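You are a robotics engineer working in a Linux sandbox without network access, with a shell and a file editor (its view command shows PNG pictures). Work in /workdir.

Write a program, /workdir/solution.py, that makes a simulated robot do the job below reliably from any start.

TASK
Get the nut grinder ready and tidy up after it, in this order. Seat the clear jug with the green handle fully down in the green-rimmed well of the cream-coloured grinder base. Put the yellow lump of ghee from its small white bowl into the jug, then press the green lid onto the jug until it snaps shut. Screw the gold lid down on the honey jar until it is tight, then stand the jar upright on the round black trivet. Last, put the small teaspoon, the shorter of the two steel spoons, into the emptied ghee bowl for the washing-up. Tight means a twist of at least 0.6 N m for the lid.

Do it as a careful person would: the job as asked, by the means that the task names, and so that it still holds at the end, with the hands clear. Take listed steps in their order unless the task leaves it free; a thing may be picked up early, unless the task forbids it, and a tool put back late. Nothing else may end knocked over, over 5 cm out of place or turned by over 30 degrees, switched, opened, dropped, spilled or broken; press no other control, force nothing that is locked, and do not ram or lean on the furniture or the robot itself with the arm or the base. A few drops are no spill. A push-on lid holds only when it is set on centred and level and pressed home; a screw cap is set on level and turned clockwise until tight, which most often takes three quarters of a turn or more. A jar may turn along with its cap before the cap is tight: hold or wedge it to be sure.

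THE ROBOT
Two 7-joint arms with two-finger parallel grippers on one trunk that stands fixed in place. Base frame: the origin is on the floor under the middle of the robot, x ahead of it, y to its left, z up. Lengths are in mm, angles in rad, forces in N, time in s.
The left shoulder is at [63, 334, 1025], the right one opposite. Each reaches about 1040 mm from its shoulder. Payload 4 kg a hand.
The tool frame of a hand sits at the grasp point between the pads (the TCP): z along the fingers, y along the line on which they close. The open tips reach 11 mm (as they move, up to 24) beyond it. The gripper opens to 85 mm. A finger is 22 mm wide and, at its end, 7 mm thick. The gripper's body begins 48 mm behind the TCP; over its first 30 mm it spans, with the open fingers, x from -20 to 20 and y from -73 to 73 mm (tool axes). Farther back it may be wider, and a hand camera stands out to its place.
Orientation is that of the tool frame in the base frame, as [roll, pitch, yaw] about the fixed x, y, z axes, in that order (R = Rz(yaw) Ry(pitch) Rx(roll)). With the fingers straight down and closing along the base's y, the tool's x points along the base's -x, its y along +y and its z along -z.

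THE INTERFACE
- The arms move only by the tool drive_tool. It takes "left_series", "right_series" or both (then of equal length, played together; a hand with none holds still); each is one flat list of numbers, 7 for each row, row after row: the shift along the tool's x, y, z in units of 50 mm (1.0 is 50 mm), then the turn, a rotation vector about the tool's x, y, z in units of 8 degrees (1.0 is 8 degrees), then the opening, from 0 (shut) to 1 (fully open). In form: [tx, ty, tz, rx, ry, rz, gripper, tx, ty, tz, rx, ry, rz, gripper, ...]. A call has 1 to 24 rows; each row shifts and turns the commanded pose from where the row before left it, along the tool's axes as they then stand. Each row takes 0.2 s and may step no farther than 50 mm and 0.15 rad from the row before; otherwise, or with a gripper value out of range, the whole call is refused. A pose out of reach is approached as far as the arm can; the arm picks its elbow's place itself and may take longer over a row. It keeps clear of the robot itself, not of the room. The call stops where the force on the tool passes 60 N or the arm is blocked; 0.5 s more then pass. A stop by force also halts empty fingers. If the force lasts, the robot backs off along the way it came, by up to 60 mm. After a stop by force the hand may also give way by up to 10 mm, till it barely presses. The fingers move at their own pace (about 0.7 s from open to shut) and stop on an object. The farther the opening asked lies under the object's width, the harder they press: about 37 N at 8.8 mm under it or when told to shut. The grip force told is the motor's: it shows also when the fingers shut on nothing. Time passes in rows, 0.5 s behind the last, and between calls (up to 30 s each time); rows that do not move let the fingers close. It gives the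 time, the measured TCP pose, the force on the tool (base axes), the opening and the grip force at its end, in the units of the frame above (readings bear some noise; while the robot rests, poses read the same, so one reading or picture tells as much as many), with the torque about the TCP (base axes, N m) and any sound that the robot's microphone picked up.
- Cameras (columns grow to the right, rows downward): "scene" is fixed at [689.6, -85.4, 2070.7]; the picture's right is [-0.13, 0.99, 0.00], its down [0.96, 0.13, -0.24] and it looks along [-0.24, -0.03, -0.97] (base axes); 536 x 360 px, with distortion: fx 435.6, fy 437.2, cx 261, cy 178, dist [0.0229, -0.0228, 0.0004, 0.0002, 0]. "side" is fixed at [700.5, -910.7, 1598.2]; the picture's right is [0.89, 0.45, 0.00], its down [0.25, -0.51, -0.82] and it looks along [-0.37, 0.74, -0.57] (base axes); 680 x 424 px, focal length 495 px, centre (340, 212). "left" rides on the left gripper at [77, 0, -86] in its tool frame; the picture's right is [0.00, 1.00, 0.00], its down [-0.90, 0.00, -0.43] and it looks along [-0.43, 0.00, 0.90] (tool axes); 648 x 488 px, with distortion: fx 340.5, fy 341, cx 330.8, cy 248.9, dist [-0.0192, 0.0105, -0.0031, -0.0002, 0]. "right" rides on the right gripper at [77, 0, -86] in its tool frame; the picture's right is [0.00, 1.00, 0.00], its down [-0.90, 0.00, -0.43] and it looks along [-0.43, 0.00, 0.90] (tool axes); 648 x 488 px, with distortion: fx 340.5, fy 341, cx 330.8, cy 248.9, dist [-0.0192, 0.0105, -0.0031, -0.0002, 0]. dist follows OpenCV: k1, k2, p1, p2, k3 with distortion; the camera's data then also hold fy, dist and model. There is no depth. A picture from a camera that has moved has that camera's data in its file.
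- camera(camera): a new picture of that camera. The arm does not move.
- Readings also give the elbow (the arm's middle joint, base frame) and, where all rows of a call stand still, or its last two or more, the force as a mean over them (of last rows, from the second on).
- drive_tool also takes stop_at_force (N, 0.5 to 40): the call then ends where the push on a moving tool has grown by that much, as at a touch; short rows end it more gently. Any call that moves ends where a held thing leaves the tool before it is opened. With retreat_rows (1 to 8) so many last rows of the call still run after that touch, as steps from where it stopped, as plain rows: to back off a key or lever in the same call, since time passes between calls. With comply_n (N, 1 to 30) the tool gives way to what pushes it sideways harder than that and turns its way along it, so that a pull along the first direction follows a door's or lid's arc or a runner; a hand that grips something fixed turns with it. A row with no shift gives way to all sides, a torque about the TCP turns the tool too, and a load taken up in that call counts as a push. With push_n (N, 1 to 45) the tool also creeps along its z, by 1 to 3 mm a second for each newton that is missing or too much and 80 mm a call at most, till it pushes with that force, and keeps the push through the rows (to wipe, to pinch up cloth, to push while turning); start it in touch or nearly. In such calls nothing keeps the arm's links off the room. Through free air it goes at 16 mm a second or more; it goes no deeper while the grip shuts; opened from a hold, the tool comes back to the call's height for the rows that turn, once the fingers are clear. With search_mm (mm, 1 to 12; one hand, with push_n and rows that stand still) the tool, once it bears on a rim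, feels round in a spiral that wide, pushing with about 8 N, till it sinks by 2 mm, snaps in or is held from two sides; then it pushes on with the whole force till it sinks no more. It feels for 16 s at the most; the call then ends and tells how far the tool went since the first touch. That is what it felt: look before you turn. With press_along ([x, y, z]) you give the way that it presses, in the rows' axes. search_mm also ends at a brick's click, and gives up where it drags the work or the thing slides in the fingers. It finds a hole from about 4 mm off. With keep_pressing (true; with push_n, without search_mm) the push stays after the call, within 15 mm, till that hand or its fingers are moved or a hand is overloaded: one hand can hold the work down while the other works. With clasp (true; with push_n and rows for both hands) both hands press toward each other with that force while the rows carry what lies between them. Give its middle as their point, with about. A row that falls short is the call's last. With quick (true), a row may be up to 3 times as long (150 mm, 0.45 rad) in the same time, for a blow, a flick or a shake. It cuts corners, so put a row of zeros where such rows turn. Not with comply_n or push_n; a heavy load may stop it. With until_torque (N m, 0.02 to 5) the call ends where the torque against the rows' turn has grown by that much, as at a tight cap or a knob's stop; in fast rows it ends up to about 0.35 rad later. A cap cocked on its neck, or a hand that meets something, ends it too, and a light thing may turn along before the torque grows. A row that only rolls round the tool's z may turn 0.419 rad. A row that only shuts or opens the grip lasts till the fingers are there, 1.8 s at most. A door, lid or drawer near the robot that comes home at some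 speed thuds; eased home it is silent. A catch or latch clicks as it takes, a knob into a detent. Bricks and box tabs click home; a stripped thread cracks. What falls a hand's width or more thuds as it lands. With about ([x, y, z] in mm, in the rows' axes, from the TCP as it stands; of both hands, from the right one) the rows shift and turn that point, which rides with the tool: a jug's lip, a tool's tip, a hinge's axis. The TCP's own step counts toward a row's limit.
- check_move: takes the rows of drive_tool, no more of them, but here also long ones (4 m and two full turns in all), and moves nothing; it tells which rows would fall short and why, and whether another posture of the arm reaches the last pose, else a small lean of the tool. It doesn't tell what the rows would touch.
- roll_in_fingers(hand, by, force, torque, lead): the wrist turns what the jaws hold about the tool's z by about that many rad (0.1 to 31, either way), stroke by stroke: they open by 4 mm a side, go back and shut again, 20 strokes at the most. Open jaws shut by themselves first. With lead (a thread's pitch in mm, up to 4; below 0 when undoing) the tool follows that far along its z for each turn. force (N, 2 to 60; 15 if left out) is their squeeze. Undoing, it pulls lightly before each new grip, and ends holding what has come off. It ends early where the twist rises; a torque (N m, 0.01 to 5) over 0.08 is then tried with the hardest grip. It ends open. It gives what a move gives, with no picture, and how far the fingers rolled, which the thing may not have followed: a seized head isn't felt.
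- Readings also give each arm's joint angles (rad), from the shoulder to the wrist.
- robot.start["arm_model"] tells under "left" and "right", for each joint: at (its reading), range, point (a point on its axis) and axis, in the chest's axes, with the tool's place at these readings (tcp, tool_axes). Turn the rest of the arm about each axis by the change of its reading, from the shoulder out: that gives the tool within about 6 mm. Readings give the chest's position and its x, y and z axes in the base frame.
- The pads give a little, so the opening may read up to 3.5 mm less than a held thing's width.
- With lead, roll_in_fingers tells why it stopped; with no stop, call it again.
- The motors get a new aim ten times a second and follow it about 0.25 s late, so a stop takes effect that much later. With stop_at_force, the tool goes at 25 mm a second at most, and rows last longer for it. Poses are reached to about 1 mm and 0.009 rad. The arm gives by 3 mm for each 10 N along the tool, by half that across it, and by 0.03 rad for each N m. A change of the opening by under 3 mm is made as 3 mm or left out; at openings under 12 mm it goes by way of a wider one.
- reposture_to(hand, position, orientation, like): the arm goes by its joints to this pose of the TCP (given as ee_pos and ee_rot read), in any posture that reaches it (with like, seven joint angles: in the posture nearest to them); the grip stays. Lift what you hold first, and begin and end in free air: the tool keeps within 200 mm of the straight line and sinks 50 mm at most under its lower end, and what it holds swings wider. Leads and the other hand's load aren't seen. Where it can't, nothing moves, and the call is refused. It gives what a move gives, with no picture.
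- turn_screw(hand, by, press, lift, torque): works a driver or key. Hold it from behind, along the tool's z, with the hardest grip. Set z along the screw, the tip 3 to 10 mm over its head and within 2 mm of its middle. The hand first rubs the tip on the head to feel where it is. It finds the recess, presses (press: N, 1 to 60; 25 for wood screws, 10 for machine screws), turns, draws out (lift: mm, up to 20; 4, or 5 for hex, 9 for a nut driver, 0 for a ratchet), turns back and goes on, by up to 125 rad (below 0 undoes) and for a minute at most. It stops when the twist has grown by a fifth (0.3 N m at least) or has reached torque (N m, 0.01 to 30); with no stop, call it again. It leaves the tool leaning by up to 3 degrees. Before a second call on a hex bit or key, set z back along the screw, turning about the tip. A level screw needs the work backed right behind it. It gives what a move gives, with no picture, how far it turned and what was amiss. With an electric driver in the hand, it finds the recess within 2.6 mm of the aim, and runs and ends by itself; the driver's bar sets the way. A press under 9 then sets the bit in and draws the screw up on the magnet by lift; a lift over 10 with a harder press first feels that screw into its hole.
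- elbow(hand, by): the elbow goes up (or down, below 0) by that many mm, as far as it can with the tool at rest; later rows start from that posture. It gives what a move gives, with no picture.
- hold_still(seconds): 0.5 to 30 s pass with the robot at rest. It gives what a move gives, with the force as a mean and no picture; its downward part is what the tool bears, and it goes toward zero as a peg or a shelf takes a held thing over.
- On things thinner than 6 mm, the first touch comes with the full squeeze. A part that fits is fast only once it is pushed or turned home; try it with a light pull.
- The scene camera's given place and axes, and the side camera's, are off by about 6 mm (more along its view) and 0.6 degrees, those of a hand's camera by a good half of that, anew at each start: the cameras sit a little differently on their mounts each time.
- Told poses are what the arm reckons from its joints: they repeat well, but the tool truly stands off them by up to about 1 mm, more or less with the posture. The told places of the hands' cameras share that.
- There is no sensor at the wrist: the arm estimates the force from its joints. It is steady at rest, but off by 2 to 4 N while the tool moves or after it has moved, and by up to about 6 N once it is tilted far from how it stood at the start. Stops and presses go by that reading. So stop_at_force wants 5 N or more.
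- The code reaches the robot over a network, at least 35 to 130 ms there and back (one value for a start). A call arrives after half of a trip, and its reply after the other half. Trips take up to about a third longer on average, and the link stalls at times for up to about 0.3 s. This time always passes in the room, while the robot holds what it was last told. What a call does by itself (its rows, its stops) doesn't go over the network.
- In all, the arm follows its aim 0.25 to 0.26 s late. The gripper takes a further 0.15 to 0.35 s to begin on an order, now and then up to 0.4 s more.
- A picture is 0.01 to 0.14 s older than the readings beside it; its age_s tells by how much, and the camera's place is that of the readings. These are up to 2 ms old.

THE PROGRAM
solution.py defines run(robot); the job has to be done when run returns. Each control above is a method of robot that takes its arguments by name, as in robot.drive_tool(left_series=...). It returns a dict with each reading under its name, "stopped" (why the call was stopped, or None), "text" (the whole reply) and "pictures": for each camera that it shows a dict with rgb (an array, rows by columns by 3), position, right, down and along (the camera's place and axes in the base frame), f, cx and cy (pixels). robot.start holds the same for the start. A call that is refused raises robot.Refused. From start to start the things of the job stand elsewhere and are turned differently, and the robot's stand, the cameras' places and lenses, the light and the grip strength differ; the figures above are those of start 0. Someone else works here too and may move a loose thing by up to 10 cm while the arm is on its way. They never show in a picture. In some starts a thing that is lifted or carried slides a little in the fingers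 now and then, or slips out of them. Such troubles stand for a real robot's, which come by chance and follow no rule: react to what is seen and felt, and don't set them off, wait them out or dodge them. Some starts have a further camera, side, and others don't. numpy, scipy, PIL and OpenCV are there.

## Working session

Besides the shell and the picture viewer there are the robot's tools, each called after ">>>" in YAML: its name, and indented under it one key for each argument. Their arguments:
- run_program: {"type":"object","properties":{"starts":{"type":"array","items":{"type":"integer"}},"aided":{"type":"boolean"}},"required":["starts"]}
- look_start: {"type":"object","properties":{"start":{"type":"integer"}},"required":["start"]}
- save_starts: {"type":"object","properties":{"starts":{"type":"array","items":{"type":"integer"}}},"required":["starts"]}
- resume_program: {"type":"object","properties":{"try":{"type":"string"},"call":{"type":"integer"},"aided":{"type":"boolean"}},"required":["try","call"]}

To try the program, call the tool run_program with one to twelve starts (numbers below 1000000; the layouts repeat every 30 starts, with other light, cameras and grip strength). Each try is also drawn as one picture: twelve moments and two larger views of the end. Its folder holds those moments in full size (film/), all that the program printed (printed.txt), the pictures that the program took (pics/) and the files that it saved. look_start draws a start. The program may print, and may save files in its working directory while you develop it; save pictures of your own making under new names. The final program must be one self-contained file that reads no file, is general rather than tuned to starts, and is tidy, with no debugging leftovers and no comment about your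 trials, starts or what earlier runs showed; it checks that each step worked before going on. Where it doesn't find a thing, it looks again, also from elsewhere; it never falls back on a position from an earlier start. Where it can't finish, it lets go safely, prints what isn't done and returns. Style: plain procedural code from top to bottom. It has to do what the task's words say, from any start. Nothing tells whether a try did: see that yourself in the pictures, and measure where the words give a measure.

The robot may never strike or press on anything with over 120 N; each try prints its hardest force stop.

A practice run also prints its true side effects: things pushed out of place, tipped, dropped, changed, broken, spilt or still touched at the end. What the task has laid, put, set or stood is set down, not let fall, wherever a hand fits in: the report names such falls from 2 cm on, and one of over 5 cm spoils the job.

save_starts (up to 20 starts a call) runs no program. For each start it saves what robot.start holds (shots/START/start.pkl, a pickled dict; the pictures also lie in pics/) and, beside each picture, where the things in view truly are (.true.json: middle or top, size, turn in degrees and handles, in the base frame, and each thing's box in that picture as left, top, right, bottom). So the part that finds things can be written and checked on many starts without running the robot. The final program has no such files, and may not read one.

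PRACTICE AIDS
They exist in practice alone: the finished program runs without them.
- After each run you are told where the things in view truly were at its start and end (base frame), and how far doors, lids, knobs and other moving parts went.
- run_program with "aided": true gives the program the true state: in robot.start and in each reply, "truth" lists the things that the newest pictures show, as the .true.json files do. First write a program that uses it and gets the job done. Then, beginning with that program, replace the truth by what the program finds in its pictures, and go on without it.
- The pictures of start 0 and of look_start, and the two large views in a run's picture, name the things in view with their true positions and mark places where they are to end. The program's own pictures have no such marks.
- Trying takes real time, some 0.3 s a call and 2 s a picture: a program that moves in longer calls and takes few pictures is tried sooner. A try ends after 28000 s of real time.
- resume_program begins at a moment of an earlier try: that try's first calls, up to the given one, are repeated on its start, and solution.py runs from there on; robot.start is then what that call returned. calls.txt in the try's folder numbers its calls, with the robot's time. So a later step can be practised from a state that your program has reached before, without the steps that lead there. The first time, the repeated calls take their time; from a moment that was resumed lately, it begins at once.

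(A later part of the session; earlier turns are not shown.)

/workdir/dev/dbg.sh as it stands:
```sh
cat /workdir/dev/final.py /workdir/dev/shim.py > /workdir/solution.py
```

```bash
cd /workdir; sed -n 700,1200p dev/final.py
```

```text
    options = [(abs(spin), p, within_reach(hand, p + 55 * UP, orient(outward(hand, p) + spin)))
               for spin in range(-135, 136, 15)]
    return best_grasp(options, opening)[1]


def reach_down(hand, fit, p, R, opening, slack):
    """Lowers the open fingers round a thing. They may touch down up to slack before the pose."""
    S["opening"][hand] = opening
    travel(hand, p + 55 * UP, R)
    confirm(hand, fit)
    if move(hand, p, step=5, touch=6):
        if pose(hand)[0][2] > p[2] + slack:
            S["barred"].append((p, R))
            raise Setback(f"something bars the way to the {fit['name']}")
        shift(hand, UP)
    confirm(hand, fit)


def remember_grasp(hand, carry):
    """Notes how to put back what the hand is about to take: the pose, the opening and the height to carry it at."""
    S["taken"][hand] = (*S["aim"][hand], S["opening"][hand], carry)


def take(hand, fit, width, carry=HIGH):
    """Shuts the fingers on a thing of a known width. Gives the middle of its foot and its axes in the tool's frame."""
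    remember_grasp(hand, carry)
    grip(hand, 0)
    if not width[0] < S[hand + "_grip_width"] < width[1]:
        raise Setback(f"the fingers missed the {fit['name']}")
    p, R = pose(hand)
    return R.T @ (at(fit["xy"], TABLE + fit["foot"]) - p), R.T


def release(hand, opening):
    S["taken"].pop(hand, None)
    grip(hand, opening)


def withdraw(hand):
    p, R = S["aim"][hand]
    if p[2] < HIGH - 30:
        p = p - 60 * R[:, 2]
        move(hand, p, within_reach(hand, p, R), step=20)


def levelled(R, axes):
    """The tool's axes turned the least way that makes a held thing stand upright."""
    up = R @ axes[:, 2]
    return rotvec(np.cross(up, UP)) @ R


def lower_into(hand, foot, R, xy, floor, rim, hop, touch):
    """Sets a held thing's foot down at the height floor. If it lands on the rim, it tries by hops to each side."""
    for offset in [(0, 0), *hop * unit(np.arange(0, 360, 60)), *2 * hop * unit(np.arange(15, 360, 45))]:
        p = at(xy + offset, TABLE + floor) - R @ foot
        move(hand, p + (rim + 6) * UP, R, step=10)
        if not move(hand, p - 12 * UP, step=2, touch=touch):
            raise Setback("there is nothing underneath to set it on")
        if pose(hand)[0][2] < p[2] + 0.55 * rim:
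            return
        move(hand, p + (rim + 6) * UP, step=10)
    raise Setback("it does not go in")


def recover():
    """Sets down what the hands hold where it was taken from, and takes them out of the way."""
    for hand in ("right", "left"):
        try:
            if hand in S["taken"] and S[hand + "_finger_force"] > 1 and S[hand + "_grip_width"] > 1.2:
                p, R, opening, carry = S["taken"][hand]
                if norm(pose(hand)[0] - p) > 4:
                    travel(hand, p + 12 * UP, R, carry, step=20)
                    move(hand, p - 3 * UP, step=2, touch=5)
                grip(hand, opening)
            S["taken"].pop(hand, None)
            withdraw(hand)
            park(hand)
        except (Setback, S["robot"].Refused) as trouble:
            print(f"While clearing the {hand} hand: {trouble}")


# ------------------------------------------------------------------------------------------------------ the steps

def note_seated(jug):
    S["tall"]["jug"] = (jug["xy"], 68, 212)
    S["tall"]["handle"] = (jug["xy"] + 84 * unit(jug["turn"]), 18, 175)


def seat_jug():
    """Pinches the jug's wall and lowers it into the well, with its handle toward the robot."""
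    if "well" not in S["place"]:
        locate("right", "well")
    jug = locate("right", "jug")
    if jug["foot"] == IN_WELL and norm(jug["xy"] - S["place"]["well"]) < 6:
        note_seated(jug)
        return True
    if jug["foot"] == 0:
        locate("right", "well")
    well = S["place"]["well"]
    S["tall"]["grinder"] = (well, 78, 90)
    options = []
    for spot in jug["turn"] + np.arange(60, 301, 15):
        p = at(jug["xy"] + 60 * unit(spot), TABLE + jug["foot"] + 98)
        for heading in (spot + 90, spot - 90):
            for swing in np.array([165, 180, 195]) - jug["turn"]:
                before, after = wrap(heading - outward("right", p)), wrap(heading + swing - outward("right", well))
                cost = max(abs(before), abs(after)) + 0.2 * abs(before - after)
                options.append((cost, p, orient(heading, -3 * unit(spot)), swing))
    p, R, swing = best_grasp(options, 32)
    reach_down("right", jug, p, R, 32, slack=2)
    carry = TABLE + 218
    foot, axes = take("right", jug, (1.5, 6), carry)
    rise("right", min(p[2] + 25, carry), step=10)
    rise("right", carry, step=20)
    R = about_z(swing) @ R
    move("right", at(well - (R @ foot)[:2], carry), R, step=25, turn=6)
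    foot, axes = held_jug(take_view("right"), foot, axes)
    lower_into("right", foot, levelled(R, axes), well, IN_WELL, rim=14, hop=3, touch=7)
    release("right", 25)
    withdraw("right")
    S["place"]["jug"] = well
    return False


def carry_ghee(p, R, step, touch=None):
    """Moves with the ghee, closing the fingers further whenever it yields to them."""
    while True:
        try:
            return move("left", p, R, step, touch=touch)
        except Slipped:
            grip("left", max(S["opening"]["left"] - 4, 20))
            if S["left_finger_force"] < 1:
                raise


def add_ghee():
    """Takes the ghee with a light grip, and lets it go as deep in the jug as the hand fits."""
    jug = locate("left", "jug")
    if area_of(jug["view"], "yellow", jug["xy"], 58, IN_WELL + 30) > 250:
        return True
    ghee = locate("left", "ghee")
    in_bowl = best_fit([ghee["view"]], "bowl", ghee["xy"], 35)["score"] > 0.9
    opening = 58 if in_bowl else 72
    p = at(ghee["xy"], TABLE + 30)
    reach_down("left", ghee, p, upright_grasp("left", p, opening), opening, slack=45)
    S["place"].setdefault("bowl", ghee["xy"])
    remember_grasp("left", TABLE + 240)
    p, R = S["aim"]["left"]
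    for width in np.arange(opening - 3.5, 25, -3.3):
        grip("left", width)
        if 49 < width < 56:
            p = p - 2 * UP
            try:
                move("left", p, R)
            except Slipped:
                pass
        if width < 46 and S["left_finger_force"] > 2.8:
            break
    else:
        raise Setback("the fingers missed the ghee")
    carry_ghee(p + 45 * UP, R, 10)
    carry_ghee(at(p, TABLE + 240), within_reach("left", at(p, TABLE + 240), R), 25)
    out = outward("left", jug["xy"])
    p = at(jug["xy"], TABLE + 240)
    carry_ghee(p, within_reach("left", p, orient(out, 12 * unit(out))), 25)
    confirm("left", jug)
    p = at(p, TABLE + 188)
    R = within_reach("left", p, orient(out))
    carry_ghee(p, R, 15)
    carry_ghee(p - 25 * UP, R, 5, touch=5)
    release("left", 55)
    grip("left", 35)
    rise("left", step=20)
    return False


def close_jug():
    """Sets the green lid on the jug, level and centred, and presses until it snaps."""
    lid = locate("right", "green lid")
    on_jug = lid["foot"] >= ON_JUG and norm(lid["xy"] - S["place"]["jug"]) < 3
    if on_jug and "snap" in S["heard"]:
        return True
    if lid["foot"] == 0:
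        note_seated(locate("right", "jug"))
    jug = S["place"]["jug"]
    # With the fingertips down on the lid, its round knob cannot roll between the pads.
    p = at(lid["xy"], TABLE + lid["foot"] + 29)
    R = upright_grasp("right", p, 44)
    reach_down("right", lid, p, R, 44, slack=14)
    carry = TABLE + 245
    foot, axes = take("right", lid, (28, 37), carry)
    S["heard"] = ""
    if not (on_jug and lid["foot"] == ON_JUG):
        rise("right", min(p[2] + 30, carry), step=10)
        R = about_z(outward("right", jug) - outward("right", p)) @ R
        travel("right", at(jug - (R @ foot)[:2], carry), R, carry, step=25)
        foot, axes = held_lid(take_view("right"), foot, axes)
        lower_into("right", foot, levelled(R, axes), jug, ON_JUG + 1, rim=8, hop=1.2, touch=10)
    del S["taken"]["right"]
    S["place"]["green lid"] = jug
    for _ in range(18):
        if "snap" in S["heard"] or S["right_force"][2] > 36:
            break
        shift("right", -2 * UP)
    move("right", at(S["aim"]["right"][0], pose("right")[0][2]))
    release("right", 50)
    withdraw("right")
    return False


def side_heading(xy):
    """The heading at which the left hand holds the jar from the side with its arm well bent."""
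    far = norm(xy - SHOULDER["left"][:2])
    return outward("left", xy) - np.degrees(np.arccos(np.clip((far ** 2 + 291 ** 2 - 305 ** 2) / (2 * far * 291), -1, 1)))


def from_side(heading):
    return orient(heading, 70 * unit(heading))


def take_jar(name):
    """Takes the jar from the side with the left hand, while the right camera watches its honey or its lid."""
    park("right")
    park("left")
    R = from_side(side_heading(S["place"][name]))
    p = at(S["place"][name], TABLE + 165) - 80 * R[:, 2]
    take_posture("left", p + 50 * UP, R, sideways=True)
    grip("left", 85)
    move("left", p, R, step=25)
    jar = follow("right", name)
    if jar is None:
        raise Setback("the jar is no longer where it was")
    R = from_side(side_heading(jar["xy"]))
    p = at(jar["xy"], TABLE + 47 + (ON_TRIVET if jar["foot"] > ON_JAR else 0))
    move("left", at(p, TABLE + 165) - 80 * R[:, 2], R, step=25)
    confirm("right", jar)
    for gap in (80, 40, 0):
        if move("left", p - gap * R[:, 2], step=5, touch=9):
            raise Setback("something bars the way to the jar")
        confirm("right", jar)
    take("left", jar, (64, 72), TABLE + 79)
    return jar


def carry_jar(xy, z):
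    """Lifts the jar's grasp point to the height z, and takes it over a place."""
    p, R = S["aim"]["left"]
    move("left", at(p, z), step=8)
    move("left", at(xy, z), from_side(min(heading_and_lean(R)[0], side_heading(xy))), step=18, turn=4)


def set_jar_down(z):
    p, _ = S["aim"]["left"]
    if not move("left", at(p, z - 12), step=2, touch=6) or abs(pose("left")[0][2] - z) > 9:
        raise Setback("the jar does not come to stand where it should")
    remember_grasp("left", TABLE + 79)


def twist():
    """The twist between the two hands, in N m."""
    return (S["right_moment"][2] - S["left_moment"][2]) / 2


def turn_lid(xy, start, end, most):
    """Turns the gold lid in strokes from heading start to end, by most degrees or until tight. Tells whether tight."""
    way = np.sign(start - end)
    slack = twist()
    tight = False
    while most > 0 and not tight:
        heading, p = start, at(xy, TABLE + 102)
        move("right", p + 2 * UP, orient(heading))
        grip("right", 0)
        if not 55 < S["right_grip_width"] < 62 or S["left_grip_width"] < 64:
            grip("right", 68)
            raise Setback("the fingers missed the gold lid")
        move("right", p)
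        while way * (heading - end) > 0.5 and most > 0 and not tight:
            by = min(abs(heading - end), 8 if twist() - slack < 0.3 else 2)
            heading, most, p = heading - way * by, most - by, p - way * by / 100 * UP
            move("right", p, orient(heading))
            S["screwed"] = max(S["screwed"] + way * by, 0)
            tight = way > 0 and twist() - slack > TIGHT
        grip("right", 68)
    return tight


def close_jar():
    """Sets the gold lid on the jar and screws it tight, with the left hand holding the jar."""
    trivet = locate("left", "trivet")["xy"]
    lid = locate("right", "gold lid")
    capped = lid["foot"] >= ON_JAR
    if not capped:
        S["tall"]["jar"] = (locate("right", "honey")["xy"], 37, 100)
        p = at(lid["xy"], TABLE + lid["foot"] + 21)
        R = upright_grasp("right", p, 76)
        reach_down("right", lid, p, R, 76, slack=3)
        foot, axes = take("right", lid, (55, 62))
        shift("right", 25 * UP, step=10)
    jar = take_jar("gold lid" if capped else "honey")

    # Both hands need room, away from the grinder and within the right arm's reach.
    well = S["place"]["well"]
    if norm(jar["xy"] - well) < 225 or norm(jar["xy"] - SHOULDER["right"][:2]) > 630 or jar["foot"] > ON_JAR:
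        spot = well + 235 * unit(angle(trivet - well))
        carry_jar(spot, S["aim"]["left"][0][2] + 10)
        move("left", at(spot, TABLE + 57), from_side(side_heading(spot)), step=10, turn=4)
        set_jar_down(TABLE + 47)
        jar = {**jar, "xy": spot, "foot": min(jar["foot"], ON_JAR)}
    jar = refine([look("right", jar["xy"])], jar, 8)
    if jar["score"] < THINGS[jar["name"]]["close"][0]:
        raise Setback("the jar is not in the left hand")
    xy = S["place"]["honey"] = jar["xy"]

    facing = heading_and_lean(S["aim"]["left"][1])[0]
    start, end = facing + 35, max(facing - 35, outward("right", xy) - 168)
    middle = orient((start + end) / 2)
    if capped:
        S["opening"]["right"] = 68
    p = at(xy - [0, 30], HIGH)
    move("right", p, within_reach("right", p, middle), step=25)
    move("right", at(xy, TABLE + 150), middle, step=25)
    if not capped:
        lower_into("right", foot, levelled(orient(start), axes), xy, ON_JAR + 2, rim=6.5, hop=1.8, touch=5)
        S["screwed"], S["place"]["gold lid"] = 0, xy
        release("right", 68)
    tight = turn_lid(xy, start, end, 720)
    cocked = tight and S["screwed"] < 120
    if cocked:
        turn_lid(xy, end, start, S["screwed"] + 45)
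    move("right", at(xy, TABLE + 145), middle, step=15)
    if cocked or not tight:
        raise Setback("the gold lid did not take its thread")
    return True


def stand_jar():
    """Stands the jar in the middle of the trivet."""
    if "left" not in S["taken"]:
        lid = locate("left", "gold lid")
        trivet = locate("left", "trivet")["xy"]
        if lid["foot"] == ON_JAR + ON_TRIVET and norm(lid["xy"] - trivet) < 35:
            S["tall"]["jar"] = (lid["xy"], 37, 120)
            return True
        if lid["foot"] < ON_JAR:
            raise Setback("the gold lid is off the jar")
        take_jar("gold lid")
    park("right")
    carry_jar(S["place"]["trivet"], TABLE + 79)
    trivet = watch("right", "trivet", outward("right", S["place"]["trivet"]))
    park("right")
    carry_jar(trivet, TABLE + 79)
    set_jar_down(TABLE + 47 + ON_TRIVET)
    S["place"]["gold lid"] = trivet
    release("left", 85)
    withdraw("left")
    park("left")
    return False


def over_bowl(bowl, tip):
    """The pose at which the held teaspoon's tip is at the bottom of the bowl, with its handle raised."""
    out = outward("right", bowl)
    for lean in range(35, 70):
        R = orient(out, lean * unit(out))
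        p = at(bowl - 6 * unit(out), TABLE + 12) - R @ tip
        if reaches("right", p + 20 * UP, R):
            break
    return p, R


def clear_spoon():
    """Takes the teaspoon by its neck and lays it in the bowl, head first."""
    bowl = locate("left", "bowl")
    if area_of(bowl["view"], "streaked", bowl["xy"], 45, 25) > 150:
        return True
    spoon = locate("right", "teaspoon")
    along = unit(spoon["turn"])
    neck = at(spoon["xy"] + 5 * along, TABLE + 2.5)
    options = []
    for lean in [np.zeros(2), *12 * unit(np.arange(0, 360, 45)), *24 * unit(np.arange(0, 360, 45))]:
        R = within_reach("right", neck + 80 * UP, orient(spoon["turn"] + 180, lean))
        options.append((3 * norm(lean), neck - 23 * R[:, 2], R))
    reach_down("right", spoon, *best_grasp(options, 28), 28, slack=8)
    foot, axes = take("right", spoon, (1.5, 14))
    tip = foot + axes @ at(57 * along, 9.5)
    shift("right", 30 * UP, step=10)
    p, R = over_bowl(bowl["xy"], tip)
    before = at(p[:2] - 80 * unit(outward("right", p)), HIGH)
    travel("right", before, within_reach("right", before, R), step=30)
    move("right", p + 70 * UP, within_reach("right", p + 70 * UP, R), step=20)
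    p, R = over_bowl(watch("left", "bowl", -60), tip)
    move("right", p + 70 * UP, within_reach("right", p + 70 * UP, R), step=20)
    move("right", p + 20 * UP, R, step=10)
    if not move("right", p - 16 * UP, step=2, touch=5):
        raise Setback("the teaspoon did not meet the bowl")
    release("right", 25)
    withdraw("right")
    return False


STEPS = [(seat_jug, "seat the jug in the grinder's well"),
         (add_ghee, "put the ghee into the jug"),
         (close_jug, "press the green lid onto the jug"),
         (close_jar, "screw the gold lid tight on the honey jar"),
         (stand_jar, "stand the jar on the trivet"),
         (clear_spoon, "put the teaspoon into the ghee bowl")]


def run(robot):
    S.clear()
    S.update(robot=robot, heard="", seat={}, place={}, tall={}, taken={}, barred=[], screwed=0)
    note(robot.start)
    S["aim"] = {hand: pose(hand) for hand in SHOULDER}
    S["opening"] = {hand: 85 for hand in SHOULDER}
    for number, (step, task) in enumerate(STEPS):
        for _ in range(8):
            try:
                if len(S["seat"]) < 2:
                    survey()
                if step():
                    break
            except (Setback, robot.Refused) as trouble:
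                print(f"Setback while trying to {task}: {trouble}")
                recover()
        else:
            recover()
            print("Not done: " + "; ".join(task for _, task in STEPS[number:]))
            return
    recover()
    print("All done.")
```

```bash
cd /workdir; sh dev/dbg.sh; python -c "import ast;ast.parse(open('solution.py').read())"; echo ok
```

```text
ok
```

>>> run_program:
  starts: [0,105]
  aided: true

```text
start 0: the program ran to its end; ended at 464 s after 267 calls; force stops 0; side effects: none; picture: runs/021_start0/film.png
truly, at the start (base frame, mm): grinder jug middle [570.0, -378.0, 955.0], turned 90.0 degrees; grinder well top [480.0, -190.0, 973.0], turned 90.0 degrees; ghee lump middle [584.0, 285.0, 919.0]; honey jar middle [486.0, -28.0, 948.0], turned 128.0 degrees; trivet middle [400.0, 341.0, 909.0], turned -114.0 degrees; teaspoon middle [630.0, -230.0, 907.0], turned 90.0 degrees; ghee bowl middle [585.0, 285.0, 925.0], turned 90.0 degrees; lid middle [460.0, 110.0, 907.0], turned 90.0 degrees; nut grinder plug middle [387.0, -380.0, 978.0], turned 90.0 degrees; side plate middle [480.0, -600.0, 910.0], turned 90.0 degrees; pumpkin seed bowl middle [590.0, 169.0, 925.0], turned 90.0 degrees; nut grinder middle [493.0, -190.0, 944.0], turned 90.0 degrees; cashew bowl middle [646.0, 68.0, 925.0], turned 90.0 degrees; grinder lid middle [620.0, -70.0, 918.0], turned 90.0 degrees; date middle [674.0, 179.0, 947.0], turned 87.0 degrees; date middle [674.0, 157.0, 936.0], turned 113.0 degrees
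truly, at the end (base frame, mm): grinder jug middle [460.0, -184.0, 1029.0], turned 167.0 degrees; grinder well top [480.0, -190.0, 973.0], turned 90.0 degrees; ghee lump middle [507.0, -163.0, 1002.0]; honey jar middle [400.0, 343.0, 966.0], turned 115.0 degrees; trivet middle [400.0, 341.0, 909.0], turned -114.0 degrees; teaspoon middle [609.0, 322.0, 943.0], turned -126.0 degrees; ghee bowl middle [586.0, 288.0, 925.0], turned 96.0 degrees; lid middle [400.0, 343.0, 1011.0], turned 104.0 degrees; nut grinder plug middle [387.0, -380.0, 978.0], turned 90.0 degrees; grinder lid middle [481.0, -189.0, 1093.0], turned 84.0 degrees; nut grinder cord middle [422.0, -328.0, 910.0]; side plate middle [480.0, -600.0, 910.0], turned 90.0 degrees; grinder beater middle [479.0, -189.0, 990.0], turned to -0.5 degrees (shut 0.0, open 360.0); nut grinder middle [493.0, -190.0, 944.0], turned 90.0 degrees; wooden spatula middle [640.0, 495.0, 906.0], turned 178.0 degrees; pulse key middle [569.0, -190.0, 931.0], slid to -0.0 (shut 0.0, open 2.0)
truly, parts that move: grinder beater turns from 0 (shut) to 360 (open) degrees: 0 at the start, -0.5 to 0 on the way, -0.5 at the end; pulse key slides from 0 (shut) to 2 (open) mm: -0 at the start, -0 to -0 on the way, -0 at the end; kitchen scale tare button slides from 0 (shut) to 2 (open) mm: -0 at the start, -0 to -0 on the way, -0 at the end

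start 105: the program ran to its end; ended at 888 s after 522 calls; force stops 0; side effects: honey jar tipped; picture: runs/021_start105/film.png
truly, at the start (base frame, mm): grinder jug middle [520.0, -328.0, 955.0], turned 90.0 degrees; grinder well top [430.0, -140.0, 973.0], turned 90.0 degrees; ghee lump middle [534.0, 335.0, 919.0]; honey jar middle [301.0, 163.0, 948.0], turned 33.0 degrees; trivet middle [359.0, 340.0, 909.0], turned 13.0 degrees; teaspoon middle [580.0, -180.0, 907.0], turned 90.0 degrees; ghee bowl middle [535.0, 335.0, 925.0], turned 90.0 degrees; nut grinder plug middle [337.0, -330.0, 978.0], turned 90.0 degrees; nut grinder middle [443.0, -140.0, 944.0], turned 90.0 degrees; lid middle [410.0, 160.0, 907.0], turned 90.0 degrees; nut grinder cord middle [372.0, -278.0, 910.0]; pulse key middle [519.0, -140.0, 931.0], slid to -0.0 (shut 0.0, open 2.0); pumpkin seed bowl middle [540.0, 219.0, 925.0], turned 90.0 degrees; cashew bowl middle [596.0, 118.0, 925.0], turned 90.0 degrees; grinder beater middle [520.0, -348.0, 916.0], turned to 0.0 degrees (shut 0.0, open 360.0); date middle [624.0, 229.0, 947.0], turned 87.0 degrees
truly, at the end (base frame, mm): grinder jug middle [408.0, -134.0, 1029.0], turned 165.0 degrees; grinder well top [430.0, -140.0, 973.0], turned 90.0 degrees; ghee lump middle [446.0, -107.0, 1003.0]; honey jar middle [22.0, 320.0, 35.0], turned 13.0 degrees; trivet middle [363.0, 363.0, 909.0], turned 17.0 degrees; teaspoon middle [580.0, -180.0, 907.0], turned 90.0 degrees; ghee bowl middle [535.0, 335.0, 925.0], turned 90.0 degrees; nut grinder plug middle [337.0, -330.0, 978.0], turned 90.0 degrees; side plate middle [430.0, -550.0, 910.0], turned 90.0 degrees; nut grinder cord middle [372.0, -278.0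, 910.0]; grinder lid middle [429.0, -140.0, 1093.0], turned 89.0 degrees; wooden spatula middle [590.0, 545.0, 906.0], turned 178.0 degrees; cardamom bowl middle [636.0, 392.0, 925.0], turned 90.0 degrees; pumpkin seed bowl middle [540.0, 219.0, 925.0], turned 90.0 degrees; date middle [607.0, 263.0, 941.0], turned 90.0 degrees; date middle [629.0, 297.0, 937.0], turned 35.0 degrees
truly, parts that move: pulse key slides from 0 (shut) to 2 (open) mm: -0 at the start, -0 to -0 on the way, -0 at the end; grinder beater turns from 0 (shut) to 360 (open) degrees: 0 at the start, -1.1 to 0 on the way, -1.1 at the end
```

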